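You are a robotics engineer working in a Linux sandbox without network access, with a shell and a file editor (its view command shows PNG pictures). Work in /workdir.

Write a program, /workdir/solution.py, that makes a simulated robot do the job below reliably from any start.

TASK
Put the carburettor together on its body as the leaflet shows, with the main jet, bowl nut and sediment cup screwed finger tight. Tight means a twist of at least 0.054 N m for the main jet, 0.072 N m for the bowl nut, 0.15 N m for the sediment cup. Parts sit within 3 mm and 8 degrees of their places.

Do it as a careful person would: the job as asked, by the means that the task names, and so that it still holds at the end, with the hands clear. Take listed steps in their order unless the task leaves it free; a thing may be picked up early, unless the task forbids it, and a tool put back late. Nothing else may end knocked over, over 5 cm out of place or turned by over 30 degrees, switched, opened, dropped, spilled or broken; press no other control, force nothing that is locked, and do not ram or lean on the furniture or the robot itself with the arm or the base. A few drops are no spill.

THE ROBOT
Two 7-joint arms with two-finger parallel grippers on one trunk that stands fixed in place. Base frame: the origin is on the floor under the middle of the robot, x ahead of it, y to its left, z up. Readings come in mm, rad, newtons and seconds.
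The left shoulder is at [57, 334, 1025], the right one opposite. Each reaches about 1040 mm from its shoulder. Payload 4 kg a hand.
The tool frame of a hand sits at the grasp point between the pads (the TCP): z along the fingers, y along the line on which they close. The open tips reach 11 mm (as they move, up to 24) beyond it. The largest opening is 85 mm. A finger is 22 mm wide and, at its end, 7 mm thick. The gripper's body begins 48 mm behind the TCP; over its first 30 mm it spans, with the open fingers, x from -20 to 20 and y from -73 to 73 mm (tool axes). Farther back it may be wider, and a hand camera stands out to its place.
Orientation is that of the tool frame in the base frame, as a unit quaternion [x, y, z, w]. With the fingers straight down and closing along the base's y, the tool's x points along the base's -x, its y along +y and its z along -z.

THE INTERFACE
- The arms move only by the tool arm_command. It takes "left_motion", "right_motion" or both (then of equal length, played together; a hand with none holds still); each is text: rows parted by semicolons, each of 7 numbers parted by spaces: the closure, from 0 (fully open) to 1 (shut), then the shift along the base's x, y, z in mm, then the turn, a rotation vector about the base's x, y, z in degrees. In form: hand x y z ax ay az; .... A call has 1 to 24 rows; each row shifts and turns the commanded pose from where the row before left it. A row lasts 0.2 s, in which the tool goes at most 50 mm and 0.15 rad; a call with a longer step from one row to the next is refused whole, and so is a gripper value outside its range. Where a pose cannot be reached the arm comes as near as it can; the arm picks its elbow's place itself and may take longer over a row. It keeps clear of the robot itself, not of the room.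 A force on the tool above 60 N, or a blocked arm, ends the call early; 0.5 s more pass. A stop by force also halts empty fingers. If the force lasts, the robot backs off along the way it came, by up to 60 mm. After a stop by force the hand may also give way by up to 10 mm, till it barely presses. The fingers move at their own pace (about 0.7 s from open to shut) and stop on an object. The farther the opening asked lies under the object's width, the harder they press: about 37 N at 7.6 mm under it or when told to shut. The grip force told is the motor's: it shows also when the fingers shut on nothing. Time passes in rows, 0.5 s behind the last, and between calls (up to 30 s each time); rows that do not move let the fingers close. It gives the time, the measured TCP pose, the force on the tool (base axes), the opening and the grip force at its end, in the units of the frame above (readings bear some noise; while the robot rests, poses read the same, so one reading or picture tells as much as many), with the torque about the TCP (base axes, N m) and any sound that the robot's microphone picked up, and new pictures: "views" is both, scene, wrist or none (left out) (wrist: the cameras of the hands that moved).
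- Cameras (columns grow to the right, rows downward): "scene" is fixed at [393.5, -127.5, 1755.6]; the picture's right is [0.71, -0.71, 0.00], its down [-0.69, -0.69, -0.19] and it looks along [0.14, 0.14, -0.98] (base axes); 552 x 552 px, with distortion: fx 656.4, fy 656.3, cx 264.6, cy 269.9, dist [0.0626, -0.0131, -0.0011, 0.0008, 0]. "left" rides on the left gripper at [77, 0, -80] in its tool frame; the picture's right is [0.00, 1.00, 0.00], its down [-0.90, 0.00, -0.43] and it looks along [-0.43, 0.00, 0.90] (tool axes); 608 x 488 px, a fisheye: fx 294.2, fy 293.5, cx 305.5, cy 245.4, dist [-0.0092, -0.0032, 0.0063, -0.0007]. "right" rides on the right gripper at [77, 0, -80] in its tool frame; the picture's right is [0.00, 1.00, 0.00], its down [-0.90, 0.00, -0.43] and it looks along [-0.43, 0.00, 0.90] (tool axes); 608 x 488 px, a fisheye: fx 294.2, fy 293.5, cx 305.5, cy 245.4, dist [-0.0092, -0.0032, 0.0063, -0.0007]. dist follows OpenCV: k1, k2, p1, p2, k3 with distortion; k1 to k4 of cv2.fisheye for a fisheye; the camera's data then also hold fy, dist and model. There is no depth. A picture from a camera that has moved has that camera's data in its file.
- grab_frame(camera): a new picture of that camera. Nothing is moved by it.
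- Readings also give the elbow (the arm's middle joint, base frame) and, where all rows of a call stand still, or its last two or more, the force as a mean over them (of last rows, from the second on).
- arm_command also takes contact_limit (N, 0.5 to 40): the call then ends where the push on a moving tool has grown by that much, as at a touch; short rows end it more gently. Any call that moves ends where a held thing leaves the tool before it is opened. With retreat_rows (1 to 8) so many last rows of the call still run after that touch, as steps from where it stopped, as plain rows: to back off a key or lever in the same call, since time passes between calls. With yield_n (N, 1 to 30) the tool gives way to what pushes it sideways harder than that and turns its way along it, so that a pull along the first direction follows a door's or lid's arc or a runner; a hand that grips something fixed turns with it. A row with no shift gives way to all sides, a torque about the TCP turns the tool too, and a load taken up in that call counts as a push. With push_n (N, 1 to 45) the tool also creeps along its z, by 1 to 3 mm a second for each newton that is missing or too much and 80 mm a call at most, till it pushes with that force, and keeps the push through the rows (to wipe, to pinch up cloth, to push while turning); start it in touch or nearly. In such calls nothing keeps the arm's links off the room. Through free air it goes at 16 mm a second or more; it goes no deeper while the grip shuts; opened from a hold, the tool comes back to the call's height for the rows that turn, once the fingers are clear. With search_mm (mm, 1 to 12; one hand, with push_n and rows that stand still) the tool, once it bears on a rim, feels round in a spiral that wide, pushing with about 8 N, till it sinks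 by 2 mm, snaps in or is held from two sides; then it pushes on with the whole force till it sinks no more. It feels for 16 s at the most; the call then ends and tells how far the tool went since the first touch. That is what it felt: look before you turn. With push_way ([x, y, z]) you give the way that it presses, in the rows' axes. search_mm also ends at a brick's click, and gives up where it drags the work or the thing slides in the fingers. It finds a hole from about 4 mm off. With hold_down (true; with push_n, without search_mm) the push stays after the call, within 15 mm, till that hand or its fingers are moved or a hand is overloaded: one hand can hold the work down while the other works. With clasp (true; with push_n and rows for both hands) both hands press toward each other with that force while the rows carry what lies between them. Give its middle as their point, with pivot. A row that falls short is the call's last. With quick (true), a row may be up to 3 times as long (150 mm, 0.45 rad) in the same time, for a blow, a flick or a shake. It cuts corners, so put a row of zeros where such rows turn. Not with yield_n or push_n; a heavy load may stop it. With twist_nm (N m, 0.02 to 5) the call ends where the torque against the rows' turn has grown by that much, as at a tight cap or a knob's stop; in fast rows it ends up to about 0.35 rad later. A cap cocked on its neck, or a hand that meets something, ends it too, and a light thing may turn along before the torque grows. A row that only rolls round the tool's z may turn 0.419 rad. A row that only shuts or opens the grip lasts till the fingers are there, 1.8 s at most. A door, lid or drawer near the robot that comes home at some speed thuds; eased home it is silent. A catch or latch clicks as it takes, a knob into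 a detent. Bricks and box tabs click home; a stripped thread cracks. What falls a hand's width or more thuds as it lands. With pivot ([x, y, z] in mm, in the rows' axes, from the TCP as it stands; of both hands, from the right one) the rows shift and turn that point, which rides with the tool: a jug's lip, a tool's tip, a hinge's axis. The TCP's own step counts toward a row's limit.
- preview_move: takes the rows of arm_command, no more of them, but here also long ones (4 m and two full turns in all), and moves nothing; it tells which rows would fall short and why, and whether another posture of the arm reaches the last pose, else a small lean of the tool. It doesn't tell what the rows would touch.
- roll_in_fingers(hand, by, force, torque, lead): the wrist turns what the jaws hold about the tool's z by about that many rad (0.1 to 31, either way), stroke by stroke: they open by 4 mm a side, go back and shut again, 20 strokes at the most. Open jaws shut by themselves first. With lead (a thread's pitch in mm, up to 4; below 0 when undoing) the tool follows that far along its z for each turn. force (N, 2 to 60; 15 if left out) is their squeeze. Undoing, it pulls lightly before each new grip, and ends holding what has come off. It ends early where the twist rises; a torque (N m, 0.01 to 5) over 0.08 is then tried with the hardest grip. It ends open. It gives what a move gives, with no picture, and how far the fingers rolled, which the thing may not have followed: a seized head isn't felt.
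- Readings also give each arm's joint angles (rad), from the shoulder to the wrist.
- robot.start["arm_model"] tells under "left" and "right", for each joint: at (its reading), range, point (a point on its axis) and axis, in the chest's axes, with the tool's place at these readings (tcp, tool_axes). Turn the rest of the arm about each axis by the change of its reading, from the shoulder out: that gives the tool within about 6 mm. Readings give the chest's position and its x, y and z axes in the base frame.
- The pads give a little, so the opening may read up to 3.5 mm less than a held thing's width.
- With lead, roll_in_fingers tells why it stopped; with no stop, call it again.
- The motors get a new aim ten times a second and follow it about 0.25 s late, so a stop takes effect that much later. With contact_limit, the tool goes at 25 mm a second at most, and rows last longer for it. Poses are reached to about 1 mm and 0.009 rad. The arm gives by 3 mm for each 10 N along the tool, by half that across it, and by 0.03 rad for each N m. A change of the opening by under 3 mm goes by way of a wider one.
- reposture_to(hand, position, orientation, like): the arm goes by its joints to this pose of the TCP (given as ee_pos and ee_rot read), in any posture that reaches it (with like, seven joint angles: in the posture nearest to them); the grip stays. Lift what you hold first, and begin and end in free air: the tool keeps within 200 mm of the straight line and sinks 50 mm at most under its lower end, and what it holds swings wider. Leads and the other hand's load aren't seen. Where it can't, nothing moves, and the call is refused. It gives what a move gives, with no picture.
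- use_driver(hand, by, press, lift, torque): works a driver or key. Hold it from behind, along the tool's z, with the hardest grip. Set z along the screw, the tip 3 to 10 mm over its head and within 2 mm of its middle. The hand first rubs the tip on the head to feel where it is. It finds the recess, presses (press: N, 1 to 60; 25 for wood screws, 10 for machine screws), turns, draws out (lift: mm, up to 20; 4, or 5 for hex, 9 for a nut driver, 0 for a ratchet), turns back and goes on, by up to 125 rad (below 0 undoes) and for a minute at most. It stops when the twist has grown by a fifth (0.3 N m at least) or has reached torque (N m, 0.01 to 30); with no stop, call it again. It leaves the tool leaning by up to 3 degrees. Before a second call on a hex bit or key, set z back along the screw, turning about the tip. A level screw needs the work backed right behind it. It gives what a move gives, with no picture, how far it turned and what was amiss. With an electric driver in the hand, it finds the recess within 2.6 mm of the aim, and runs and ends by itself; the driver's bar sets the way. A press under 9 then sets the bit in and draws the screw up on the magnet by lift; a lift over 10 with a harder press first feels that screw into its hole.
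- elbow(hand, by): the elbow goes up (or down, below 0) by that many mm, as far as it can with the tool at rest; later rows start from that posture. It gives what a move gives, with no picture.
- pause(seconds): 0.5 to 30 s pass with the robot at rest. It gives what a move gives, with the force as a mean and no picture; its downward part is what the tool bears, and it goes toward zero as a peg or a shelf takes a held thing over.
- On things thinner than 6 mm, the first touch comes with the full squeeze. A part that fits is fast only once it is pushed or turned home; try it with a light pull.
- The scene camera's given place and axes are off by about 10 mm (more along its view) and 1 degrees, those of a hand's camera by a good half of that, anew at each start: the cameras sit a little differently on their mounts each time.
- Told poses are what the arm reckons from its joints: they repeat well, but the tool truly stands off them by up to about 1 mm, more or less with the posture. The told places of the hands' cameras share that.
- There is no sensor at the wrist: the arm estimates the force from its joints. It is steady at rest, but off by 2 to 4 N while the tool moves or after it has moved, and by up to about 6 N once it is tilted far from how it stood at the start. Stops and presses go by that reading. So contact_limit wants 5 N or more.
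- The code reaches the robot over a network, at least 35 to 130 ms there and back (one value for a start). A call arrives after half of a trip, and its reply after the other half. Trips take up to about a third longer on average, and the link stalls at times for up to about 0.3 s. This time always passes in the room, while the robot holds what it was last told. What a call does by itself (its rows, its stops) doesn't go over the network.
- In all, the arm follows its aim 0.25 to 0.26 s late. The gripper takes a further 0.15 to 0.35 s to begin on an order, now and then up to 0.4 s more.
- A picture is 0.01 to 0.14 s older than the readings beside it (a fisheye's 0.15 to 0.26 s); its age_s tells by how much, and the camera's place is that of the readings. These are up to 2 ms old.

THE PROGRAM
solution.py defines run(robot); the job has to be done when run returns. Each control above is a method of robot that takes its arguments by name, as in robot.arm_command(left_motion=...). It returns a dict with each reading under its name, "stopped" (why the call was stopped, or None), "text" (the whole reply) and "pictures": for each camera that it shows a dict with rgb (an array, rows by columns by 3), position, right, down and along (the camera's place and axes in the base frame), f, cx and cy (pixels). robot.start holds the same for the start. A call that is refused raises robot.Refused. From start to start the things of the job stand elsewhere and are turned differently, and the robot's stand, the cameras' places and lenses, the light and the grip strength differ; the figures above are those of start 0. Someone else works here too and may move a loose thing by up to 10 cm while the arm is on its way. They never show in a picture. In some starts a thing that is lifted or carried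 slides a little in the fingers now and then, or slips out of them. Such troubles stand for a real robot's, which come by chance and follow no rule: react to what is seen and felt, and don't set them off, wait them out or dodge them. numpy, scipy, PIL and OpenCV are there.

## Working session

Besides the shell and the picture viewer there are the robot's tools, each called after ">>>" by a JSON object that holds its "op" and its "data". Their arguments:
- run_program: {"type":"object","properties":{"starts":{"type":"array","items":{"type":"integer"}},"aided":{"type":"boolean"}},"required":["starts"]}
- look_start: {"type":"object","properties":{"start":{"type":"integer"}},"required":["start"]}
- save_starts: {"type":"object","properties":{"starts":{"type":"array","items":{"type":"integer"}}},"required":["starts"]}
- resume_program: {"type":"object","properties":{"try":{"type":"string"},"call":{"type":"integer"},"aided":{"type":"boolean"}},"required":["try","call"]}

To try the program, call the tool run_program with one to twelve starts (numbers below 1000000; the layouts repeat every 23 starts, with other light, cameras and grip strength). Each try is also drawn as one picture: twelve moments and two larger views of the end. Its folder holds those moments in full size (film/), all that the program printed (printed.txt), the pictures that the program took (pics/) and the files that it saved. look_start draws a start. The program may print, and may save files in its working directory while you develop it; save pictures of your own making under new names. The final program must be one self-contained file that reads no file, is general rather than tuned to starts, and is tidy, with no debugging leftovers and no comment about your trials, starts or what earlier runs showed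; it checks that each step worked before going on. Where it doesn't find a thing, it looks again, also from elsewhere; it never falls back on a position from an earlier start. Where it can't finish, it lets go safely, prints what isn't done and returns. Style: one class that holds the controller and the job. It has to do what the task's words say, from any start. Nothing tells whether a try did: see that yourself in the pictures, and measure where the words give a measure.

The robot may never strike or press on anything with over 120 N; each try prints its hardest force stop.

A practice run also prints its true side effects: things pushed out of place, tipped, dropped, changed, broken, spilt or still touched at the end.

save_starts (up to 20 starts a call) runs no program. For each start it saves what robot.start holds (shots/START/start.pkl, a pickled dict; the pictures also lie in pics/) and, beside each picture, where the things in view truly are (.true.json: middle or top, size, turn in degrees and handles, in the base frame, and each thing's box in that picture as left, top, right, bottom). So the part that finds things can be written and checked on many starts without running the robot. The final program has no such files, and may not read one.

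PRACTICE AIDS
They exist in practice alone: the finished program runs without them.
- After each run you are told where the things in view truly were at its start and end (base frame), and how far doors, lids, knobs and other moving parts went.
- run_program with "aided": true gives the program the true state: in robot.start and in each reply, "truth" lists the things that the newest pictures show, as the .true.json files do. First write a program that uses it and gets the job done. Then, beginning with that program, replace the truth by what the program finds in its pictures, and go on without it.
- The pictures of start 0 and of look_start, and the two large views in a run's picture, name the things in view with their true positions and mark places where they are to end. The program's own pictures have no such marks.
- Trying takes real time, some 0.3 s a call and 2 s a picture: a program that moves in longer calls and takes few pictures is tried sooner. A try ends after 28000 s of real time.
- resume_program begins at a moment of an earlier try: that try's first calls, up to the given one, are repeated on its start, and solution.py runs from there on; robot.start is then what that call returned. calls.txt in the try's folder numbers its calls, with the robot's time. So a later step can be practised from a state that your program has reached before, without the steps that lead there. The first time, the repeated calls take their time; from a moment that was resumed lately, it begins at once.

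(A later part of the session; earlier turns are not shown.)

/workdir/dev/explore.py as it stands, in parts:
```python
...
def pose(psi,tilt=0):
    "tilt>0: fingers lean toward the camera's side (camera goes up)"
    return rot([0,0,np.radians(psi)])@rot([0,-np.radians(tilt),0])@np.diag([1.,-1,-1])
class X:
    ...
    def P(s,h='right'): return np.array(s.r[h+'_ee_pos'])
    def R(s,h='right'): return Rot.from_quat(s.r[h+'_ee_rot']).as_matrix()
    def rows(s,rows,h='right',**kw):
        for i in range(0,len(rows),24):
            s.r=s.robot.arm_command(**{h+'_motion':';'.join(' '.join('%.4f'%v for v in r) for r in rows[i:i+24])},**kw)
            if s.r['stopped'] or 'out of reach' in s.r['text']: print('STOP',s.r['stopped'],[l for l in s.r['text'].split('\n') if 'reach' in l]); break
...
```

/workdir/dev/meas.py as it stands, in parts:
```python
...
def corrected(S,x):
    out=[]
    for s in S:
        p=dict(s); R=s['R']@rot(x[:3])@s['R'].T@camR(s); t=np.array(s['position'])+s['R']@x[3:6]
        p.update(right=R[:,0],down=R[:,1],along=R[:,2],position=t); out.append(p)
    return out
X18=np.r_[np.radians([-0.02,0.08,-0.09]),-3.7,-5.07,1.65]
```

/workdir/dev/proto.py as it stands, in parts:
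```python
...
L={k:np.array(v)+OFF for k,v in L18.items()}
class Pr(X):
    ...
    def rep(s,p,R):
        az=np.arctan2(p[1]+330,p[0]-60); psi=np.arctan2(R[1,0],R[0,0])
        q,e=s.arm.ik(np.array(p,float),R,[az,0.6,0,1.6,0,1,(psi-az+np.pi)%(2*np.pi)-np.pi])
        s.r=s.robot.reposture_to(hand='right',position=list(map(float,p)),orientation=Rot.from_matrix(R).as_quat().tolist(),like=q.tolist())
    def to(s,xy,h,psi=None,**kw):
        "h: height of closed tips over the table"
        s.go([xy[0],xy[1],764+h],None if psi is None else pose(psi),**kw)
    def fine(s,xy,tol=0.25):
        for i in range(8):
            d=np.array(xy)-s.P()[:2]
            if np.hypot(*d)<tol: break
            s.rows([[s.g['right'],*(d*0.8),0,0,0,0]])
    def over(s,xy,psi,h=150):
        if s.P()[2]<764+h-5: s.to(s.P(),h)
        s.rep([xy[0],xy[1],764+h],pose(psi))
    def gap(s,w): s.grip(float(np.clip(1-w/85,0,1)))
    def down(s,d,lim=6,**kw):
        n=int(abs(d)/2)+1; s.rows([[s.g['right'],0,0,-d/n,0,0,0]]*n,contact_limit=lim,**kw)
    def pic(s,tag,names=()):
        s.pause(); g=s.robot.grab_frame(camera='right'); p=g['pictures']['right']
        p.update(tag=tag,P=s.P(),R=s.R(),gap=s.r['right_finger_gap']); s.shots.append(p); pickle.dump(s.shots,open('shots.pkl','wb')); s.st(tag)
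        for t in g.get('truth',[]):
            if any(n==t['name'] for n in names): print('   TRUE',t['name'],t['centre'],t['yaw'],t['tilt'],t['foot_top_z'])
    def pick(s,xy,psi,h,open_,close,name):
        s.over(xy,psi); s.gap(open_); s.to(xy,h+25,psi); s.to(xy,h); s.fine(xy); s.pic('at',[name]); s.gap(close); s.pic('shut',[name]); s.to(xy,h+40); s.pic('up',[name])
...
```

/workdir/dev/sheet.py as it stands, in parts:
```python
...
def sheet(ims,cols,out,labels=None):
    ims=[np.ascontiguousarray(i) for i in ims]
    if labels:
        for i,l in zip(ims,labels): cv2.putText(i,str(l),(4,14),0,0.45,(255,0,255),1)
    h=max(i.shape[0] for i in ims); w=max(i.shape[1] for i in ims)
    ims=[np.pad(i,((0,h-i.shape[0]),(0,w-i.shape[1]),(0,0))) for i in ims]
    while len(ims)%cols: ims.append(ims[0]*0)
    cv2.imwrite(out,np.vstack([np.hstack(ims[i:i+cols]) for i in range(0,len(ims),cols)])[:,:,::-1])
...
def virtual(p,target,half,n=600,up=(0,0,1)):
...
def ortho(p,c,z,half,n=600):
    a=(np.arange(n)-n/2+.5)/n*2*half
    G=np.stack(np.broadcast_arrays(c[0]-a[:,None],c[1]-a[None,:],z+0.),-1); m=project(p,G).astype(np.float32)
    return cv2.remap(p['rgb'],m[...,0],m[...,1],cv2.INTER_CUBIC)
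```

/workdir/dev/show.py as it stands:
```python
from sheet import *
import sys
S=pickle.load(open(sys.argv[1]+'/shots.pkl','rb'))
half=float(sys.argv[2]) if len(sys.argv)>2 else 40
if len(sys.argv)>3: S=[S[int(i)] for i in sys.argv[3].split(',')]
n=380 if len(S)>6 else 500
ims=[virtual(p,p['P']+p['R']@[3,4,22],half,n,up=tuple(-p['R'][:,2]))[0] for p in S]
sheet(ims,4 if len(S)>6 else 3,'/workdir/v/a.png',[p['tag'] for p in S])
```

```bash
cd /workdir; python dev/show.py runs/013_start18 35; grep -E "^\S+ (\[0.2|\[-0.2|\[0, 0.2|\[0, 0, -0.2)" runs/006_start18/log.txt | sed -E 's/F \[.*q/q/' | head -44 | cut -c1-150
```

```text
12.9/10.7 [0.2, 0, 0] [450.5, -408.8, 950.1] [1.0, -0.001, -0.002, 0.001] q [-0.208, 0.318, -0.009, 1.805, 0.005, 1.021, 0.194]
13.7/11.5 [0.2, 0, 0] [450.5, -408.8, 950.1] [1.0, -0.001, -0.002, 0.001] q [-0.208, 0.318, -0.009, 1.805, 0.005, 1.021, 0.194]
14.4/12.4 [0.2, 0, 0] [450.5, -408.8, 950.1] [1.0, -0.001, -0.002, 0.001] q [-0.208, 0.318, -0.009, 1.805, 0.005, 1.021, 0.194]
15.2/13.1 [0.2, 0, 0] [450.5, -408.8, 950.1] [1.0, -0.001, -0.002, 0.001] q [-0.208, 0.318, -0.009, 1.805, 0.005, 1.021, 0.194]
15.9/13.9 [0.2, 0, 0] [451.2, -409.4, 950.0] [1.0, -0.001, -0.002, 0.001] q [-0.209, 0.319, -0.009, 1.803, 0.005, 1.023, 0.195]
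16.7/14.4 [0.2, 0, 0] [451.2, -409.3, 949.9] [1.0, -0.001, -0.002, 0.001] q [-0.209, 0.319, -0.009, 1.803, 0.005, 1.023, 0.195]
17.5/15.8 [0.2, 0, 0] [451.7, -408.8, 949.9] [1.0, -0.001, -0.002, 0.001] q [-0.206, 0.321, -0.009, 1.801, 0.005, 1.023, 0.194]
18.2/16.4 [0.2, 0, 0] [451.6, -408.8, 949.7] [1.0, -0.001, -0.002, 0.001] q [-0.208, 0.321, -0.009, 1.801, 0.005, 1.023, 0.194]
19.0/16.9 [0.2, 0, 0] [451.6, -408.8, 949.8] [1.0, -0.001, -0.002, 0.001] q [-0.208, 0.321, -0.009, 1.801, 0.005, 1.023, 0.194]
19.8/17.5 [0.2, 0, 0] [451.6, -408.8, 949.8] [1.0, -0.001, -0.002, 0.001] q [-0.208, 0.321, -0.009, 1.801, 0.005, 1.023, 0.194]
20.5/18.2 [0.2, 0, 0] [451.6, -408.8, 949.8] [1.0, -0.001, -0.002, 0.001] q [-0.208, 0.321, -0.009, 1.801, 0.005, 1.023, 0.194]
21.3/19.0 [0.2, 0, 0] [452.6, -409.5, 950.0] [1.0, -0.001, -0.002, 0.001] q [-0.208, 0.323, -0.009, 1.798, 0.005, 1.025, 0.195]
22.1/19.5 [0.2, 0, 0] [452.5, -409.4, 949.9] [1.0, -0.001, -0.002, 0.001] q [-0.208, 0.323, -0.009, 1.798, 0.005, 1.025, 0.195]
22.8/21.0 [0.2, 0, 0] [453.1, -408.8, 950.0] [1.0, -0.001, -0.002, 0.001] q [-0.206, 0.325, -0.009, 1.796, 0.005, 1.025, 0.192]
23.6/21.7 [-0.2, 0, 0] [453.0, -408.9, 949.8] [1.0, -0.001, -0.002, 0.001] q [-0.206, 0.325, -0.009, 1.796, 0.005, 1.025, 0.192]
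24.3/22.5 [-0.2, 0, 0] [452.4, -409.7, 949.9] [1.0, -0.001, -0.002, 0.001] q [-0.208, 0.323, -0.009, 1.798, 0.005, 1.025, 0.195]
25.1/23.3 [-0.2, 0, 0] [452.4, -409.7, 950.1] [1.0, -0.001, -0.002, 0.001] q [-0.208, 0.323, -0.009, 1.798, 0.005, 1.025, 0.195]
25.9/24.1 [-0.2, 0, 0] [452.4, -409.7, 950.0] [1.0, -0.001, -0.002, 0.001] q [-0.208, 0.323, -0.009, 1.798, 0.005, 1.025, 0.195]
26.6/24.8 [-0.2, 0, 0] [451.6, -408.7, 950.0] [1.0, -0.001, -0.002, 0.001] q [-0.206, 0.321, -0.009, 1.801, 0.005, 1.023, 0.194]
27.4/25.6 [-0.2, 0, 0] [451.6, -408.7, 950.0] [1.0, -0.001, -0.002, 0.001] q [-0.208, 0.321, -0.009, 1.801, 0.005, 1.023, 0.194]
28.1/26.8 [-0.2, 0, 0] [451.6, -408.8, 950.0] [1.0, -0.001, -0.002, 0.001] q [-0.208, 0.321, -0.009, 1.801, 0.005, 1.023, 0.194]
28.9/27.4 [-0.2, 0, 0] [451.6, -408.7, 950.0] [1.0, -0.001, -0.002, 0.001] q [-0.208, 0.321, -0.009, 1.801, 0.005, 1.023, 0.194]
29.7/27.9 [-0.2, 0, 0] [450.9, -409.4, 949.9] [1.0, -0.001, -0.002, 0.001] q [-0.209, 0.319, -0.009, 1.803, 0.005, 1.023, 0.195]
30.4/28.5 [-0.2, 0, 0] [451.0, -409.4, 950.0] [1.0, -0.001, -0.002, 0.001] q [-0.209, 0.319, -0.009, 1.803, 0.005, 1.023, 0.195]
31.2/29.0 [-0.2, 0, 0] [451.0, -409.3, 950.0] [1.0, -0.001, -0.002, 0.001] q [-0.209, 0.319, -0.009, 1.803, 0.005, 1.023, 0.195]
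32.0/29.6 [-0.2, 0, 0] [450.2, -408.6, 950.0] [1.0, -0.001, -0.002, 0.001] q [-0.208, 0.318, -0.009, 1.805, 0.005, 1.021, 0.194]
32.7/30.1 [-0.2, 0, 0] [450.3, -408.7, 950.1] [1.0, -0.001, -0.002, 0.001] q [-0.208, 0.318, -0.009, 1.805, 0.005, 1.021, 0.194]
33.5/31.3 [-0.2, 0, 0] [450.3, -408.7, 950.1] [1.0, -0.001, -0.002, 0.001] q [-0.208, 0.318, -0.009, 1.805, 0.005, 1.021, 0.194]
34.3/31.9 [0, 0.2, 0] [450.3, -408.7, 950.1] [1.0, -0.001, -0.002, 0.001] q [-0.208, 0.318, -0.009, 1.805, 0.005, 1.021, 0.194]
35.0/32.4 [0, 0.2, 0] [450.3, -408.7, 950.1] [1.0, -0.001, -0.002, 0.001] q [-0.208, 0.318, -0.009, 1.805, 0.005, 1.021, 0.194]
35.8/32.9 [0, 0.2, 0] [450.3, -408.7, 950.1] [1.0, -0.001, -0.002, 0.001] q [-0.208, 0.318, -0.009, 1.805, 0.005, 1.021, 0.194]
36.5/33.4 [0, 0.2, 0] [450.3, -408.7, 950.1] [1.0, -0.001, -0.002, 0.001] q [-0.208, 0.318, -0.009, 1.805, 0.005, 1.021, 0.194]
37.3/33.9 [0, 0.2, 0] [449.5, -407.7, 949.9] [1.0, -0.001, -0.002, 0.001] q [-0.206, 0.316, -0.009, 1.808, 0.005, 1.021, 0.192]
38.1/34.4 [0, 0.2, 0] [449.6, -407.8, 950.0] [1.0, -0.001, -0.002, 0.001] q [-0.206, 0.316, -0.009, 1.808, 0.005, 1.021, 0.192]
38.9/35.6 [0, 0.2, 0] [450.5, -407.2, 950.1] [1.0, -0.001, -0.002, 0.001] q [-0.204, 0.318, -0.009, 1.805, 0.005, 1.021, 0.19]
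39.6/36.1 [0, 0.2, 0] [450.4, -407.2, 949.9] [1.0, -0.001, -0.002, 0.001] q [-0.204, 0.318, -0.009, 1.806, 0.005, 1.021, 0.19]
40.4/36.6 [0, 0.2, 0] [450.4, -407.2, 950.0] [1.0, -0.001, -0.002, 0.001] q [-0.204, 0.318, -0.009, 1.806, 0.005, 1.021, 0.19]
41.2/37.1 [0, 0.2, 0] [450.4, -407.2, 950.0] [1.0, -0.001, -0.002, 0.001] q [-0.204, 0.318, -0.009, 1.806, 0.005, 1.021, 0.19]
41.9/37.6 [0, 0.2, 0] [450.4, -407.2, 950.0] [1.0, -0.001, -0.002, 0.001] q [-0.204, 0.318, -0.009, 1.806, 0.005, 1.021, 0.19]
42.7/38.1 [0, 0.2, 0] [449.6, -406.6, 949.9] [1.0, -0.001, -0.002, 0.001] q [-0.204, 0.316, -0.01, 1.808, 0.005, 1.021, 0.188]
43.5/38.6 [0, 0.2, 0] [449.7, -406.7, 949.9] [1.0, -0.001, -0.002, 0.001] q [-0.204, 0.316, -0.01, 1.808, 0.005, 1.021, 0.188]
44.2/40.0 [0, 0.2, 0] [450.5, -405.9, 950.0] [1.0, -0.001, -0.002, 0.001] q [-0.202, 0.318, -0.01, 1.806, 0.007, 1.021, 0.187]
45.0/40.7 [0, 0, -0.2] [450.4, -405.9, 949.8] [1.0, -0.001, -0.002, 0.001] q [-0.202, 0.318, -0.01, 1.806, 0.007, 1.021, 0.187]
45.8/41.3 [0, 0, -0.2] [450.4, -405.9, 949.9] [1.0, -0.001, -0.002, 0.001] q [-0.202, 0.318, -0.01, 1.806, 0.007, 1.021, 0.187]
```

View /workdir/v/a.png

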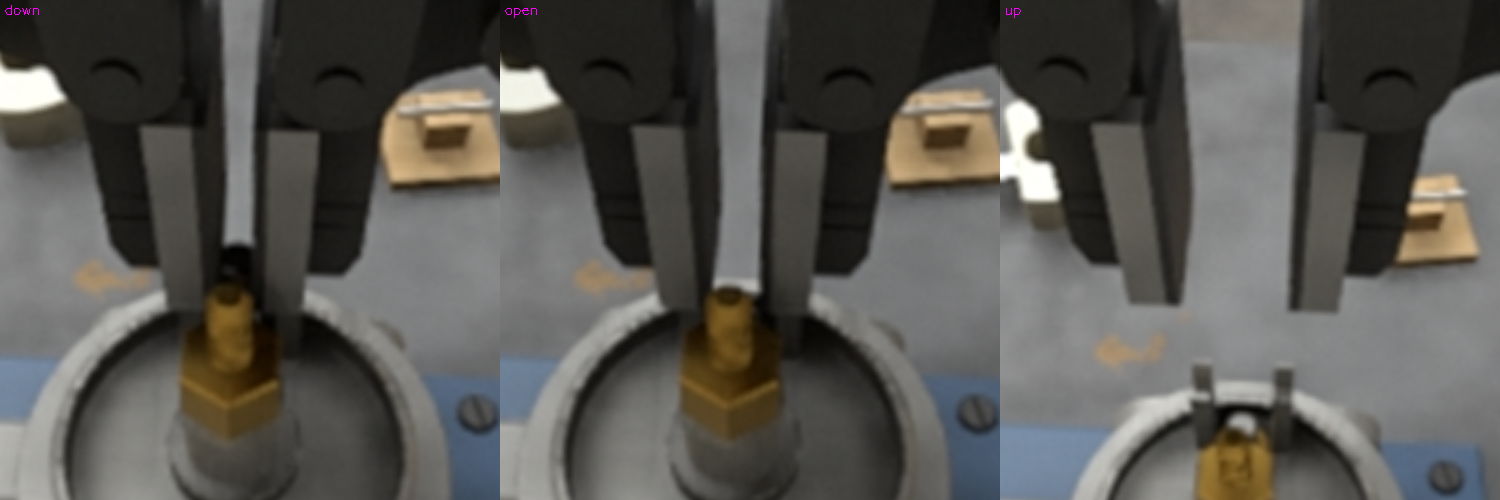

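```bash
cd /workdir; cat > solution.py <<'EOF'
import sys; sys.path.insert(0,'/workdir/dev')
from proto import *
def run(robot):
    x=Pr(robot); x.g['right']=1-14/85
    def pr(t): print(t,x.P().round(1).tolist(),np.degrees(Rot.from_matrix(x.R()@pose(0).T).as_rotvec()).round(2).tolist())
    for k in (3,4,5):
        for sgn in (1,-1):
            for i in range(12):
                d=np.zeros(6); d[k]=0.12*sgn; x.rows([[x.g['right'],*d]]); pr((k,sgn))
    for i in range(6):
        p=[485.0+0.2*i,-405,885]; x.rep(p,pose(0)); pr(('rep',p[0]))
    for i in range(3):
        x.rows([[x.g['right'],0,0,0,0,0,0]]); pr('still')
    x.to(L['seat'],120,90); x.pic('side',['float needle'])
    x.to(L['seat'],120,-90); x.pic('side',['float needle'])
EOF
```

```text
(no output)
```

>>> {"op": "resume_program", "data": {"try": "013_start18", "call": 198, "aided": true}}

```text
start 18: the program ran to its end; ended at 391 s after 87 calls; force stops 0; side effects: none; picture: runs/014_start18/film.png
truly, at the start (base frame, mm): emulsion tube middle [425.0, -86.0, 750.0], turned 176.0 degrees; float needle middle [362.0, -418.0, 750.0], turned -148.0 degrees; float middle [371.0, -473.0, 748.0], turned 20.0 degrees; hinge pin middle [386.0, -357.0, 755.0], turned -82.0 degrees; bowl seal middle [386.0, -603.0, 759.0], turned -59.0 degrees; float bowl middle [530.0, -653.0, 755.0], turned -161.0 degrees; fibre washer middle [490.0, -183.0, 761.0], turned -86.0 degrees; fuel strainer middle [364.0, -168.0, 751.0], turned 28.0 degrees; cup seal middle [496.0, -262.0, 761.0], turned -86.0 degrees; main jet middle [476.0, -74.0, 754.0], turned 4.0 degrees; bowl nut middle [336.0, -263.0, 745.0], turned -138.0 degrees; sediment cup middle [556.0, -745.0, 756.0],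 turned 43.0 degrees; seal board middle [386.0, -603.0, 749.0], turned -59.0 degrees; notched rest middle [385.0, -357.0, 747.0], turned -82.0 degrees; jet board middle [465.0, -205.0, 750.0], turned -86.0 degrees; carburettor leaflet middle [690.0, -409.0, 873.0], turned -90.0 degrees
truly, at the end (base frame, mm): float needle middle [490.0, -405.0, 804.0], turned -148.0 degrees; float middle [371.0, -473.0, 748.0], turned 20.0 degrees; hinge pin middle [386.0, -357.0, 755.0], turned -82.0 degrees; bowl seal middle [386.0, -603.0, 759.0], turned -59.0 degrees; float bowl middle [530.0, -653.0, 755.0], turned -161.0 degrees; fibre washer middle [490.0, -183.0, 761.0], turned -86.0 degrees; fuel strainer middle [364.0, -168.0, 751.0], turned 28.0 degrees; cup seal middle [496.0, -262.0, 761.0], turned -86.0 degrees; main jet middle [505.0, -405.0, 829.0], turned -30.0 degrees; bowl nut middle [336.0, -263.0, 745.0], turned -138.0 degrees; sediment cup middle [556.0, -745.0, 756.0], turned 43.0 degrees; notched rest middle [385.0, -357.0, 747.0], turned -82.0 degrees; carburettor leaflet middle [690.0, -409.0, 873.0], turned -90.0 degrees; jet board middle [465.0, -205.0, 750.0], turned -86.0 degrees; seal board middle [386.0, -603.0, 749.0], turned -59.0 degrees; door lever middle [716.0, 262.0, 1021.0], turned to -0.0 degrees (shut 0.0, open 40.0)
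truly, parts that move: door lever turns from 0 (shut) to 40 (open) degrees: -0 at the start, -0 to -0 on the way, -0 at the end
```

```bash
cd /workdir; cat runs/014_start18/log.txt | cut -c1-170 | tr -d ' '; tail -n 3 runs/014_start18/calls.txt | tr '\n' ';'
```

```text
(3,1)[485.6,-405.4,885.1][0.0,-0.11,-0.23]
(3,1)[485.6,-405.3,885.1][0.0,-0.11,-0.23]
(3,1)[485.6,-405.3,885.1][0.0,-0.11,-0.23]
(3,1)[485.9,-405.5,885.2][0.34,0.23,-0.23]
(3,1)[485.7,-405.4,885.1][0.34,0.23,-0.23]
(3,1)[485.4,-405.6,885.0][0.69,-0.11,-0.23]
(3,1)[485.6,-405.5,885.2][0.69,-0.11,-0.23]
(3,1)[485.6,-405.5,885.1][0.69,-0.11,-0.23]
(3,1)[485.6,-405.5,885.1][0.69,-0.11,-0.23]
(3,1)[485.8,-405.6,885.2][1.15,0.23,-0.23]
(3,1)[485.7,-405.6,885.1][1.15,0.34,-0.23]
(3,1)[485.3,-404.8,885.0][1.38,-0.11,-0.23]
(3,-1)[485.3,-404.9,884.8][1.38,-0.11,-0.23]
(3,-1)[485.3,-404.9,884.9][1.38,-0.11,-0.23]
(3,-1)[485.5,-404.9,884.9][1.15,0.23,-0.23]
(3,-1)[485.4,-404.9,884.8][1.15,0.23,-0.23]
(3,-1)[485.0,-404.7,884.8][0.69,-0.11,-0.23]
(3,-1)[485.2,-404.8,884.9][0.69,-0.11,-0.23]
(3,-1)[485.1,-404.8,884.9][0.69,-0.11,-0.23]
(3,-1)[485.1,-404.8,884.9][0.69,-0.11,-0.23]
(3,-1)[485.4,-404.7,885.0][0.46,0.23,-0.23]
(3,-1)[484.9,-404.6,884.6][0.0,0.0,-0.23]
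(3,-1)[485.2,-404.7,884.9][0.0,-0.11,-0.23]
(3,-1)[485.2,-404.6,884.9][0.0,-0.11,-0.23]
(4,1)[485.2,-404.6,884.9][0.0,-0.11,-0.23]
(4,1)[485.2,-404.6,884.9][0.0,-0.11,-0.23]
(4,1)[485.4,-404.7,885.0][-0.34,0.34,-0.23]
(4,1)[485.4,-404.6,884.9][0.11,0.57,-0.23]
(4,1)[485.4,-404.7,884.8][0.0,0.57,-0.23]
(4,1)[485.4,-404.7,884.9][0.0,0.57,-0.23]
(4,1)[485.4,-404.7,884.9][0.0,0.57,-0.23]
(4,1)[485.1,-404.8,884.9][-0.34,1.03,-0.23]
(4,1)[485.1,-404.8,884.9][-0.34,1.03,-0.23]
(4,1)[485.1,-404.7,885.0][0.11,1.26,-0.23]
(4,1)[485.2,-404.8,885.0][0.11,1.26,-0.23]
(4,1)[485.2,-404.8,885.0][0.11,1.26,-0.23]
(4,-1)[485.2,-404.8,885.0][0.11,1.26,-0.23]
(4,-1)[485.2,-404.8,885.0][0.11,1.26,-0.23]
(4,-1)[485.2,-404.8,885.0][0.11,1.26,-0.23]
(4,-1)[485.3,-405.0,885.0][-0.34,0.92,-0.23]
(4,-1)[485.1,-405.1,884.7][-0.34,1.03,-0.23]
(4,-1)[485.2,-405.0,884.7][0.11,0.57,-0.23]
(4,-1)[485.0,-405.2,884.8][0.0,0.57,-0.23]
(4,-1)[485.0,-405.2,884.7][0.0,0.57,-0.23]
(4,-1)[485.0,-405.2,884.7][0.0,0.57,-0.23]
(4,-1)[485.0,-405.2,884.7][0.0,0.57,-0.23]
(4,-1)[484.9,-405.1,884.7][-0.34,0.34,-0.23]
(4,-1)[484.7,-405.1,884.7][0.0,-0.11,-0.23]
(5,1)[484.9,-405.2,884.9][0.0,-0.11,-0.23]
(5,1)[484.9,-405.2,884.8][0.0,-0.11,-0.23]
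(5,1)[484.9,-405.2,884.8][0.0,-0.11,-0.23]
(5,1)[484.8,-405.2,884.8][0.0,-0.11,0.34]
(5,1)[484.8,-405.1,884.8][0.0,-0.11,0.34]
(5,1)[484.8,-405.2,884.8][0.0,-0.11,0.34]
(5,1)[484.8,-405.2,884.8][0.0,-0.11,0.34]
(5,1)[484.8,-405.2,884.8][0.0,-0.11,0.8]
(5,1)[484.8,-405.1,884.8][0.0,-0.11,0.8]
(5,1)[484.8,-405.1,884.8][0.0,-0.11,0.8]
(5,1)[484.8,-405.2,884.8][0.0,-0.11,0.8]
(5,1)[484.8,-405.2,884.8][0.0,-0.11,1.26]
(5,-1)[484.8,-405.1,884.8][0.0,-0.11,1.26]
(5,-1)[484.8,-405.1,884.8][0.0,-0.11,0.8]
(5,-1)[484.8,-405.1,884.8][0.0,-0.11,0.8]
(5,-1)[484.8,-405.1,884.8][0.0,-0.11,0.8]
(5,-1)[484.8,-405.1,884.8][0.0,-0.11,0.8]
(5,-1)[484.8,-405.1,884.8][0.0,-0.11,0.23]
(5,-1)[484.8,-405.1,884.8][0.0,-0.11,0.34]
(5,-1)[484.8,-405.1,884.8][0.0,-0.11,0.34]
(5,-1)[484.8,-405.1,884.8][0.0,-0.11,0.34]
(5,-1)[484.8,-405.1,884.8][0.0,-0.11,0.34]
(5,-1)[484.7,-405.1,884.8][0.0,-0.11,-0.23]
(5,-1)[484.8,-405.1,884.8][0.0,-0.11,-0.23]
('rep',485.0)[484.8,-405.1,884.8][0.0,-0.11,-0.23]
('rep',485.2)[484.7,-405.1,884.8][0.0,-0.11,-0.23]
('rep',485.4)[484.7,-405.1,884.8][0.0,-0.11,-0.23]
('rep',485.6)[485.5,-404.5,884.7][0.0,-0.11,-0.23]
('rep',485.8)[485.3,-404.5,884.5][0.0,-0.11,-0.23]
('rep',486.0)[486.2,-405.3,884.5][0.0,-0.11,-0.23]
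still[486.2,-405.2,884.5][0.0,-0.11,-0.23]
still[486.2,-405.2,884.5][0.0,-0.11,-0.23]
still[486.2,-405.2,884.5][0.0,-0.11,-0.23]
386side[489.9,-404.9,885.3]psi90.1lean0.4F[-0.2,0.7,-0.5]T[-0.2,-0.08,-0.05]gap14.40.1
TRUEfloatneedle[490.0,-405.0,804.0]-148.00[794.0,814.0]
STOPNone['righthandoutofreach,approachedasfarasthearmcan:row19(row19:joint6,7atitsend(1isattheshoulder);shortby1.0mmand0.087rad)']
391side[489.5,-403.9,883.1]psi-126.4lean0.4F[-0.3,-0.5,0.7]T[0.0,-0.03,-0.15]gap14.40.0
TRUEfloatneedle[490.0,-405.0,804.0]-148.00[794.0,814.0]
283 390.3 s arm_command;284 391.4 s pause;285 391.4 s grab_frame;
```

```bash
cd /workdir; cat > solution.py <<'EOF'
import sys; sys.path.insert(0,'/workdir/dev')
from proto import *
def run(robot):
    x=Pr(robot); x.g['right']=1-14/85
    N='float'
    x.pick(L['float'],110,4,62,38,N)
    x.over(L['post'],0); x.to(L['post'],112,0); x.fine(L['post']); x.pic('above',[N])
    x.down(22); x.pic('down1',[N]);  x.down(24); x.pic('down2',[N])
    x.gap(56); x.pic('open',[N]); x.to(L['post'],120); x.pic('up',[N])
    N='hinge pin'
    x.pick(L['pin'],8,12,36,0,N)
EOF
```

```text
(no output)
```

>>> {"op": "resume_program", "data": {"try": "013_start18", "call": 198, "aided": true}}

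```text
start 18: the program ran to its end; ended at 381 s after 56 calls; force stops 0; side effects: float carb pin is still touched; picture: runs/015_start18/film.png
truly, at the start (base frame, mm): emulsion tube middle [425.0, -86.0, 750.0], turned 176.0 degrees; float needle middle [362.0, -418.0, 750.0], turned -148.0 degrees; float middle [371.0, -473.0, 748.0], turned 20.0 degrees; hinge pin middle [386.0, -357.0, 755.0], turned -82.0 degrees; bowl seal middle [386.0, -603.0, 759.0], turned -59.0 degrees; float bowl middle [530.0, -653.0, 755.0], turned -161.0 degrees; fibre washer middle [490.0, -183.0, 761.0], turned -86.0 degrees; fuel strainer middle [364.0, -168.0, 751.0], turned 28.0 degrees; cup seal middle [496.0, -262.0, 761.0], turned -86.0 degrees; main jet middle [476.0, -74.0, 754.0], turned 4.0 degrees; bowl nut middle [336.0, -263.0, 745.0], turned -138.0 degrees; sediment cup middle [556.0, -745.0, 756.0], turned 43.0 degrees; seal board middle [386.0, -603.0, 749.0], turned -59.0 degrees; notched rest middle [385.0, -357.0, 747.0], turned -82.0 degrees; jet board middle [465.0, -205.0, 750.0], turned -86.0 degrees; carburettor leaflet middle [690.0, -409.0, 873.0], turned -90.0 degrees
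truly, at the end (base frame, mm): float middle [505.0, -404.0, 814.0], turned -90.0 degrees; hinge pin middle [385.0, -357.0, 794.0], turned -82.0 degrees; bowl seal middle [386.0, -603.0, 759.0], turned -59.0 degrees; float bowl middle [530.0, -653.0, 755.0], turned -161.0 degrees; fibre washer middle [490.0, -183.0, 761.0], turned -86.0 degrees; fuel strainer middle [364.0, -168.0, 751.0], turned 28.0 degrees; cup seal middle [496.0, -262.0, 761.0], turned -86.0 degrees; main jet middle [505.0, -405.0, 829.0], turned -30.0 degrees; bowl nut middle [336.0, -263.0, 745.0], turned -138.0 degrees; sediment cup middle [556.0, -745.0, 756.0], turned 43.0 degrees; notched rest middle [385.0, -357.0, 747.0], turned -82.0 degrees; jet board middle [465.0, -205.0, 750.0], turned -86.0 degrees; seal board middle [386.0, -603.0, 749.0], turned -59.0 degrees; carburettor leaflet middle [690.0, -409.0, 873.0], turned -90.0 degrees; door lever middle [716.0, 262.0, 1021.0], turned to -0.0 degrees (shut 0.0, open 40.0)
truly, parts that move: door lever turns from 0 (shut) to 40 (open) degrees: -0 at the start, -0 to -0 on the way, -0 at the end
```

```bash
cd /workdir; cat runs/015_start18/log.txt | cut -c1-170; python dev/show.py runs/015_start18 45;  tail -n 3 runs/015_start18/calls.txt | tr '\n' ';'
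```

```text
333 at [369.9, -472.9, 767.4] psi 109.7 lean 0.1 F [0.8, 0.8, 0.5] T [-0.23, 0.17, -0.05] gap 62.4 0.1 
   TRUE float [371.0, -473.0, 748.0] 20.0 0 [740.0, 756.0]
336 shut [369.9, -472.9, 767.4] psi 109.7 lean 0.1 F [0.6, 1.3, 0.5] T [-0.3, 0.13, -0.07] gap 46.0 20.2 
   TRUE float [370.0, -473.0, 748.0] 20.0 0 [740.0, 756.0]
338 up [369.7, -472.4, 808.5] psi 109.7 lean 0.2 F [-0.5, 0.9, -0.6] T [-0.2, -0.13, -0.11] gap 46.0 20.7 
   TRUE float [370.0, -472.0, 789.0] 20.0 0 [781.0, 797.0]
354 above [504.8, -404.3, 875.4] psi -0.2 lean 0.4 F [0.9, -0.8, -1.2] T [0.18, 0.06, -0.09] gap 46.0 20.2 
   TRUE float [505.0, -404.0, 856.0] -90.0 0 [848.0, 864.0]
358 down1 [505.3, -404.7, 854.2] psi -0.2 lean 0.4 F [-0.7, -1.4, 0.5] T [0.15, -0.01, -0.04] gap 46.0 20.5 
   TRUE float [505.0, -404.0, 835.0] -90.0 0 [826.0, 843.0]
STOP stopped in row 13 (right hand): the force on the tool changed by as much as was asked; the commanded pose now lies on the row's line, as far along as the tool got []
363 down2 [505.5, -404.5, 833.7] psi -0.2 lean 0.4 F [0.5, 0.7, 0.4] T [-0.1, 0.14, -0.1] gap 46.0 19.9 
   TRUE float [505.0, -404.0, 814.0] -90.0 0 [806.0, 822.0]
365 open [505.5, -404.5, 833.7] psi -0.2 lean 0.4 F [0.6, 1.3, -0.1] T [-0.21, 0.15, -0.11] gap 56.2 0.1 
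   TRUE float [505.0, -404.0, 814.0] -90.0 0 [806.0, 822.0]
368 up [504.1, -405.4, 883.6] psi -0.2 lean 0.4 F [-0.8, -0.2, -1.4] T [0.14, -0.11, -0.14] gap 56.2 0.0 
   TRUE float [505.0, -404.0, 814.0] -90.0 0 [806.0, 822.0]
377 at [385.7, -357.7, 776.6] psi 8.3 lean 0.2 F [0.3, -0.7, -0.6] T [0.08, -0.03, -0.1] gap 35.9 0.1 
   TRUE hinge pin [386.0, -357.0, 755.0] -82.0 15 [753.0, 756.0]
379 shut [385.7, -357.7, 776.6] psi 8.3 lean 0.2 F [0.8, -0.8, -0.4] T [0.14, 0.06, -0.13] gap 26.1 20.6 
   TRUE hinge pin [386.0, -358.0, 755.0] -82.0 15 [752.0, 757.0]
381 up [385.4, -357.4, 816.3] psi 8.3 lean 0.2 F [0.5, 1.5, -1.9] T [-0.24, 0.07, -0.12] gap 26.1 21.0 
   TRUE hinge pin [385.0, -357.0, 794.0] -82.0 15 [792.0, 796.0]
252 379.9 s arm_command;253 380.9 s pause;254 381.0 s grab_frame;
```

View /workdir/v/a.png

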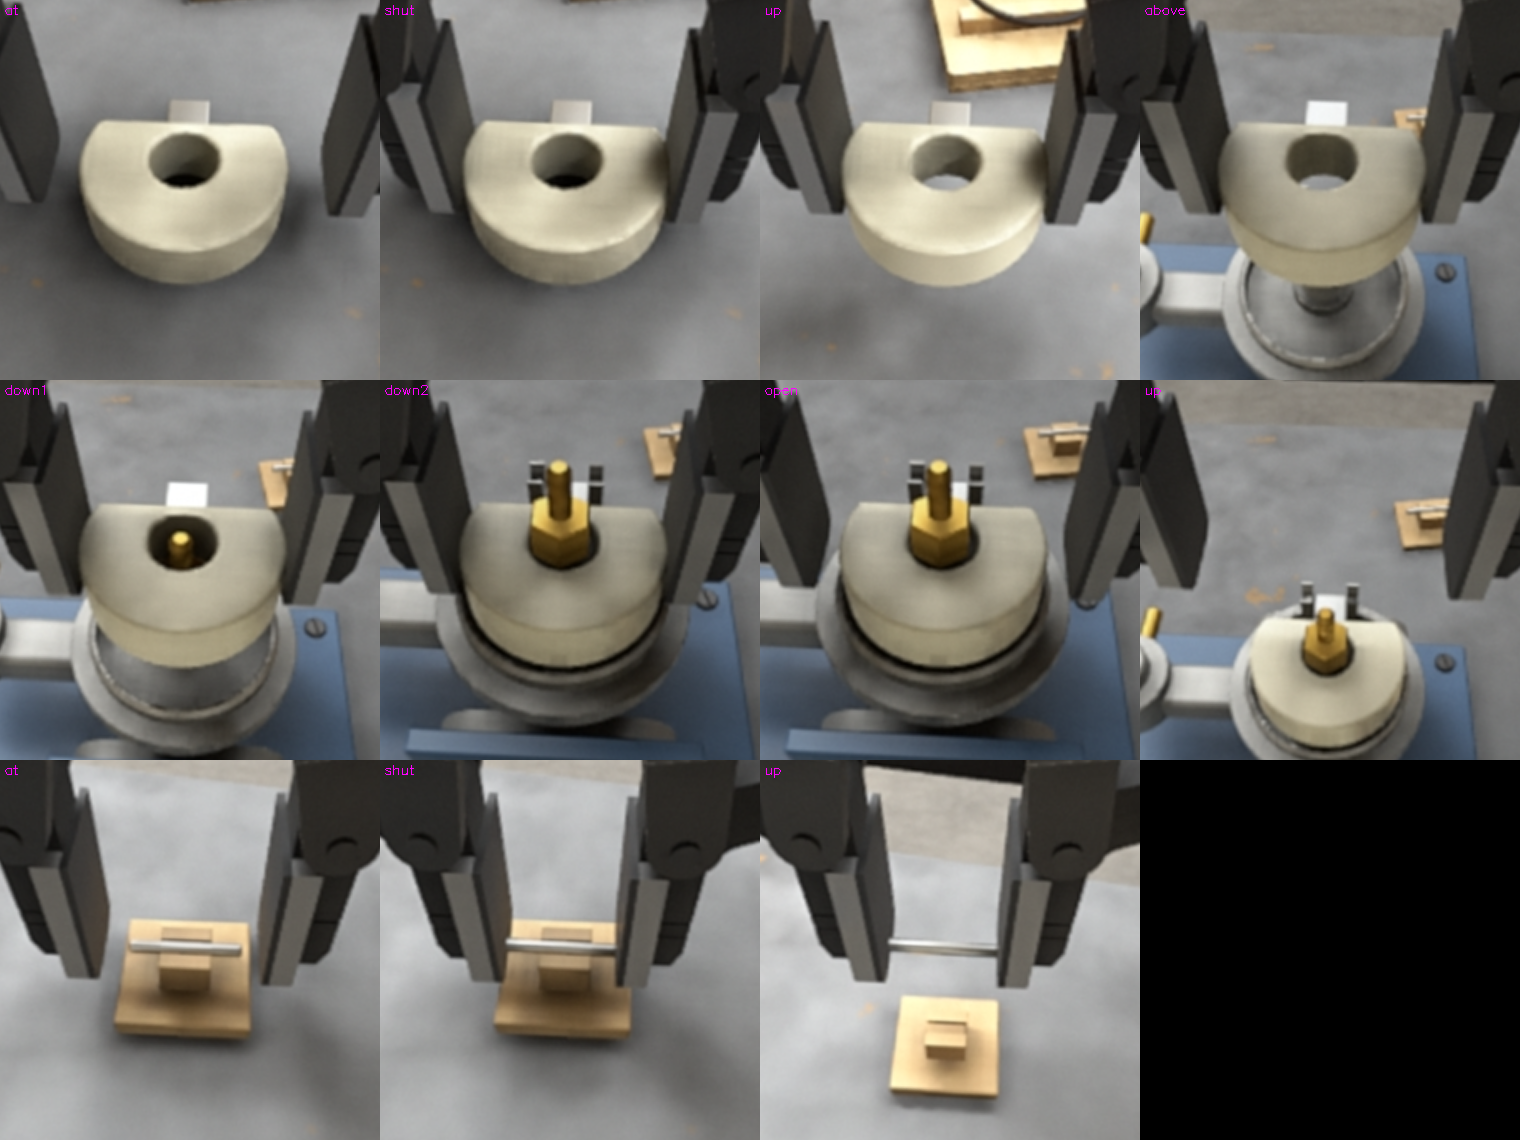

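```bash
cd /workdir; sed -n '232,244p' runs/015_start18/calls.txt | tr '\n' ';'; cat > solution.py <<'EOF'
import sys; sys.path.insert(0,'/workdir/dev')
from proto import *
def run(robot):
    x=Pr(robot); x.g['right']=1-56/85
    N='hinge pin'
    x.pick(L['pin']-5*pose(8)[:2,0],8,11,36,18,N)
    p=L['post']+[-19.7-5,0]
    x.over(p,0); x.to(p,88,0); x.fine(p); x.pic('above',[N])
    x.down(16); x.pic('down',[N]); x.gap(34); x.pic('open',[N]); x.to(p,120); x.pic('up',[N])
    N='bowl seal'; p=L['seal']
    x.over(p,-59); x.gap(72); x.to(p,40); x.to(p,13); x.fine(p); x.pic('at',[N])
    x.gap(57); x.pic('57',[N]); x.to(p,18,step=2); x.pic('lift',[N]); x.to(p,13,step=2)
    x.gap(53); x.pic('53',[N]); x.to(p,18,step=2); x.pic('lift',[N]);
EOF
```

```text
232 363.1 s grab_frame;233 364.3 s arm_command;234 365.4 s pause;235 365.4 s grab_frame;236 366.6 s arm_command;237 367.6 s pause;238 367.6 s grab_frame;239 368.4 s arm_command;240 370.1 s reposture_to;241 371.3 s arm_command;242 372.5 s arm_command;243 373.2 s arm_command;244 374.0 s arm_command;
```

```bash
cd /workdir/dev; cat > t1.py <<'EOF'
from meas import *
S=corrected(pickle.load(open('../runs/005_start18/shots.pkl','rb')),X18)
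print([s['tag'] for s in S][::5])
def get(n): return [s for s in S if s['tag'].startswith(n)]
a=get('bowl seal'); b=get('cup seal'); c=get('fibre washer')
ims=[ortho(a[0],(386.25,-604.3),757,60,500),virtual(a[1],(386.25,-604.3,755),55,500)[0],virtual(a[3],(386.25,-604.3,755),55,500)[0],
 virtual(b[0],(496,-263.5,758),25,500)[0],virtual(b[1],(496,-263.5,758),25,500)[0],virtual(c[0],(489.8,-183.8,758),25,500)[0]]
sheet(ims,3,'../v/a.png')
EOF
python t1.py
```

```text
['float needle', 'float', 'bowl seal', 'float bowl', 'sediment cup', 'hinge pin', 'bowl nut', 'cup seal', 'fibre washer', 'fuel strainer', 'emulsion tube', 'main jet']
```

View /workdir/v/a.png

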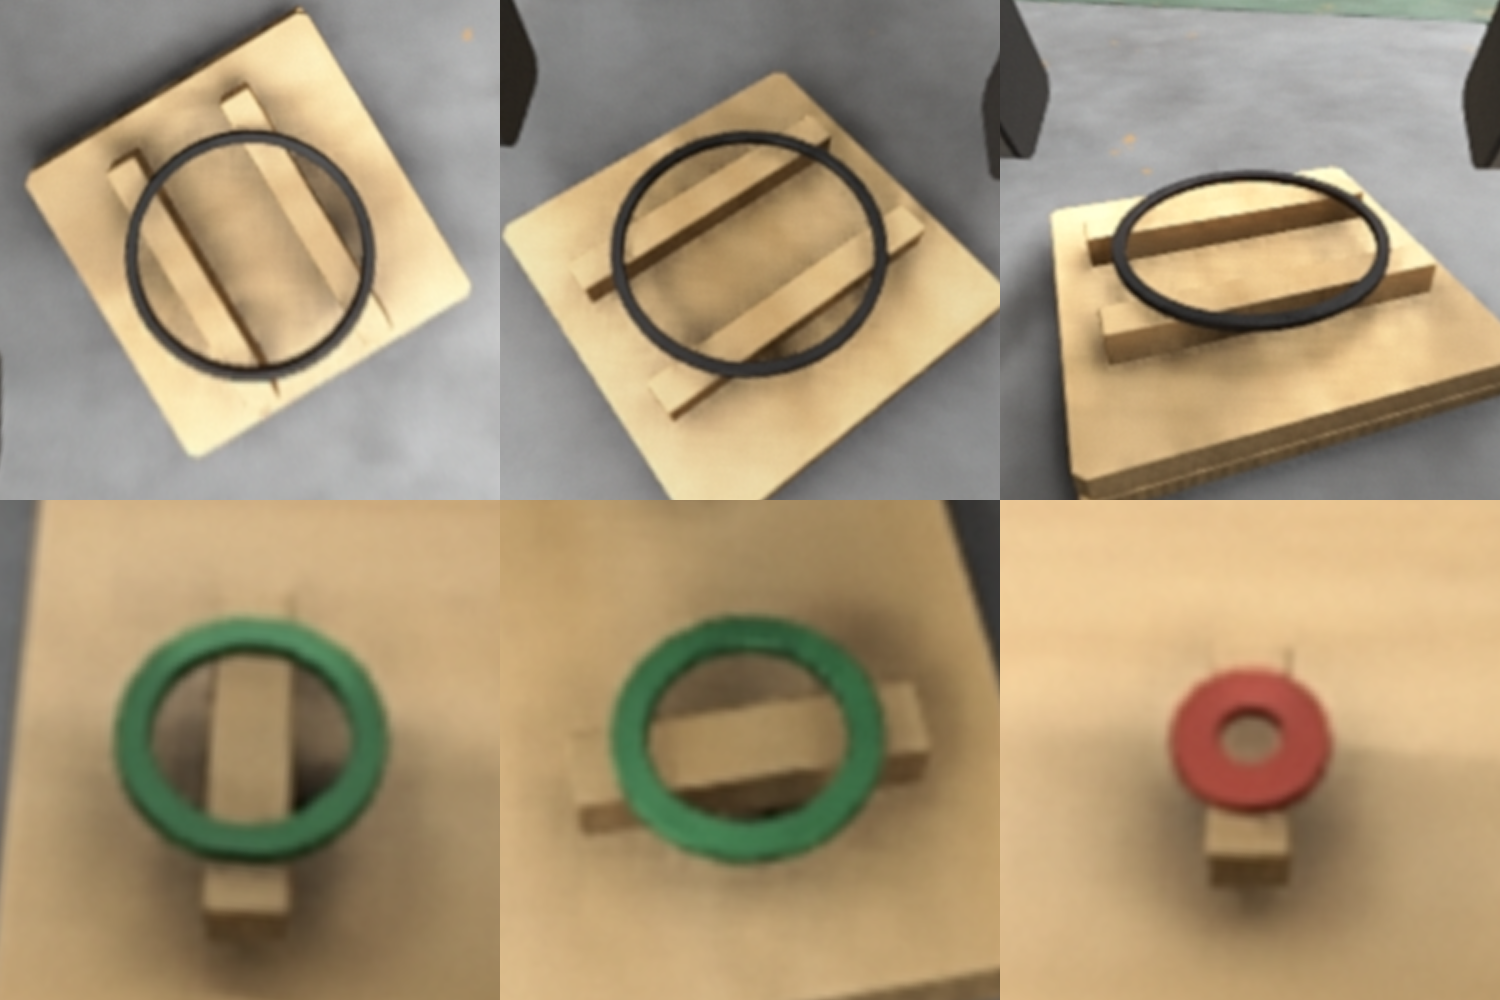

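```bash
cd /workdir; sed -i 's/x.over(p,-59)/x.over(p,31)/; s/x.to(p,13)/x.to(p,11.5)/; s/x.to(p,13,step=2)/x.to(p,11.5,step=2)/' solution.py; cat solution.py | tail -4
```

```text
    N='bowl seal'; p=L['seal']
    x.over(p,31); x.gap(72); x.to(p,40); x.to(p,11.5); x.fine(p); x.pic('at',[N])
    x.gap(57); x.pic('57',[N]); x.to(p,18,step=2); x.pic('lift',[N]); x.to(p,11.5,step=2)
    x.gap(53); x.pic('53',[N]); x.to(p,18,step=2); x.pic('lift',[N]);
```

>>> {"op": "resume_program", "data": {"try": "015_start18", "call": 237, "aided": true}}

```text
start 18: the program ran to its end; ended at 427 s after 66 calls; force stops 0; side effects: none; picture: runs/016_start18/film.png
truly, at the start (base frame, mm): emulsion tube middle [425.0, -86.0, 750.0], turned 176.0 degrees; float needle middle [362.0, -418.0, 750.0], turned -148.0 degrees; float middle [371.0, -473.0, 748.0], turned 20.0 degrees; hinge pin middle [386.0, -357.0, 755.0], turned -82.0 degrees; bowl seal middle [386.0, -603.0, 759.0], turned -59.0 degrees; float bowl middle [530.0, -653.0, 755.0], turned -161.0 degrees; fibre washer middle [490.0, -183.0, 761.0], turned -86.0 degrees; fuel strainer middle [364.0, -168.0, 751.0], turned 28.0 degrees; cup seal middle [496.0, -262.0, 761.0], turned -86.0 degrees; main jet middle [476.0, -74.0, 754.0], turned 4.0 degrees; bowl nut middle [336.0, -263.0, 745.0], turned -138.0 degrees; sediment cup middle [556.0, -745.0, 756.0], turned 43.0 degrees; seal board middle [386.0, -603.0, 749.0], turned -59.0 degrees; notched rest middle [385.0, -357.0, 747.0], turned -82.0 degrees; jet board middle [465.0, -205.0, 750.0], turned -86.0 degrees; carburettor leaflet middle [690.0, -409.0, 873.0], turned -90.0 degrees
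truly, at the end (base frame, mm): float middle [505.0, -404.0, 814.0], turned -90.0 degrees; bowl seal middle [384.0, -600.0, 759.0], turned -59.0 degrees; float bowl middle [530.0, -653.0, 755.0], turned -161.0 degrees; fibre washer middle [490.0, -183.0, 761.0], turned -86.0 degrees; fuel strainer middle [364.0, -168.0, 751.0], turned 28.0 degrees; cup seal middle [496.0, -262.0, 761.0], turned -86.0 degrees; main jet middle [505.0, -405.0, 829.0], turned -30.0 degrees; bowl nut middle [336.0, -263.0, 745.0], turned -138.0 degrees; sediment cup middle [556.0, -745.0, 756.0], turned 43.0 degrees; seal board middle [387.0, -604.0, 749.0], turned -59.0 degrees; notched rest middle [385.0, -357.0, 747.0], turned -82.0 degrees; carburettor leaflet middle [690.0, -409.0, 873.0], turned -90.0 degrees; jet board middle [465.0, -205.0, 750.0], turned -86.0 degrees; door lever middle [716.0, 262.0, 1021.0], turned to -0.0 degrees (shut 0.0, open 40.0)
truly, parts that move: door lever turns from 0 (shut) to 40 (open) degrees: -0 at the start, -0 to -0 on the way, -0 at the end
```

```bash
cd /workdir; cat runs/016_start18/log.txt | cut -c1-170; python dev/show.py runs/016_start18 45;  tail -n 3 runs/016_start18/calls.txt | tr '\n' ';'
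```

```text
380 at [381.4, -357.8, 774.7] psi 7.9 lean 0.1 F [-1.1, 1.0, -1.6] T [-0.11, -0.32, -0.2] gap 35.9 0.1 
   TRUE hinge pin [386.0, -357.0, 755.0] -82.0 15 [753.0, 756.0]
383 shut [381.4, -357.8, 774.7] psi 7.9 lean 0.1 F [-0.9, 0.7, -1.5] T [-0.1, -0.26, -0.21] gap 26.1 21.2 
   TRUE hinge pin [386.0, -357.0, 755.0] -82.0 15 [753.0, 757.0]
385 up [380.6, -358.3, 814.4] psi 7.9 lean 0.1 F [0.7, -0.1, -0.7] T [-0.09, -0.01, -0.17] gap 26.1 20.2 
   TRUE hinge pin [385.0, -357.0, 794.0] -82.0 15 [792.0, 796.0]
396 above [480.9, -405.2, 852.5] psi 0.1 lean 0.5 F [1.1, 0.5, 0.0] T [-0.14, 0.21, -0.15] gap 26.1 20.6 
   TRUE hinge pin [485.0, -405.0, 832.0] -90.0 15 [830.0, 834.0]
STOP stopped in row 9 (right hand): the force on the tool changed by as much as was asked; the commanded pose now lies on the row's line, as far along as the tool got []
400 down [480.4, -404.9, 838.8] psi 0.1 lean 0.5 F [0.1, 0.4, 0.7] T [-0.13, -0.01, -0.05] gap 26.1 20.2 
   TRUE hinge pin [485.0, -404.0, 819.0] -90.0 15 [817.0, 821.0]
402 open [480.5, -404.9, 838.8] psi 0.1 lean 0.5 F [0.1, 0.7, 0.8] T [-0.19, -0.01, -0.02] gap 33.9 0.1 
   TRUE hinge pin [485.0, -404.0, 819.0] -90.0 15 [817.0, 821.0]
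404 up [480.6, -404.8, 883.7] psi 0.1 lean 0.5 F [-0.5, -0.5, -0.6] T [0.08, -0.18, -0.02] gap 33.9 0.0 
   TRUE hinge pin [485.0, -404.0, 819.0] -90.0 15 [817.0, 821.0]
415 at [386.4, -603.6, 776.4] psi 31.0 lean 0.1 F [-1.0, -1.4, -1.3] T [0.02, -0.11, 0.07] gap 72.2 0.1 
   TRUE bowl seal [386.0, -603.0, 759.0] -59.0 0 [758.0, 760.0]
418 57 [386.4, -603.6, 776.4] psi 31.0 lean 0.1 F [-1.2, -1.2, -1.6] T [0.01, -0.17, 0.09] gap 57.3 0.0 
   TRUE bowl seal [386.0, -603.0, 759.0] -59.0 0 [758.0, 761.0]
420 lift [385.7, -603.6, 781.7] psi 31.0 lean 0.1 F [-1.7, -0.3, -0.5] T [0.0, -0.24, -0.04] gap 57.3 0.1 
   TRUE bowl seal [386.0, -603.0, 759.0] -59.0 0 [758.0, 760.0]
424 53 [386.6, -604.3, 775.5] psi 31.0 lean 0.1 F [-0.2, -1.3, 0.1] T [0.13, -0.07, -0.11] gap 52.6 0.1 
   TRUE bowl seal [382.0, -597.0, 769.0] -59.0 38 [750.0, 789.0]
426 lift [386.5, -603.9, 781.7] psi 31.0 lean 0.1 F [0.7, 0.7, -2.0] T [-0.16, 0.03, -0.18] gap 52.6 0.0 
   TRUE bowl seal [384.0, -600.0, 759.0] -59.0 0 [758.0, 760.0]
301 425.4 s arm_command;302 426.4 s pause;303 426.5 s grab_frame;
```

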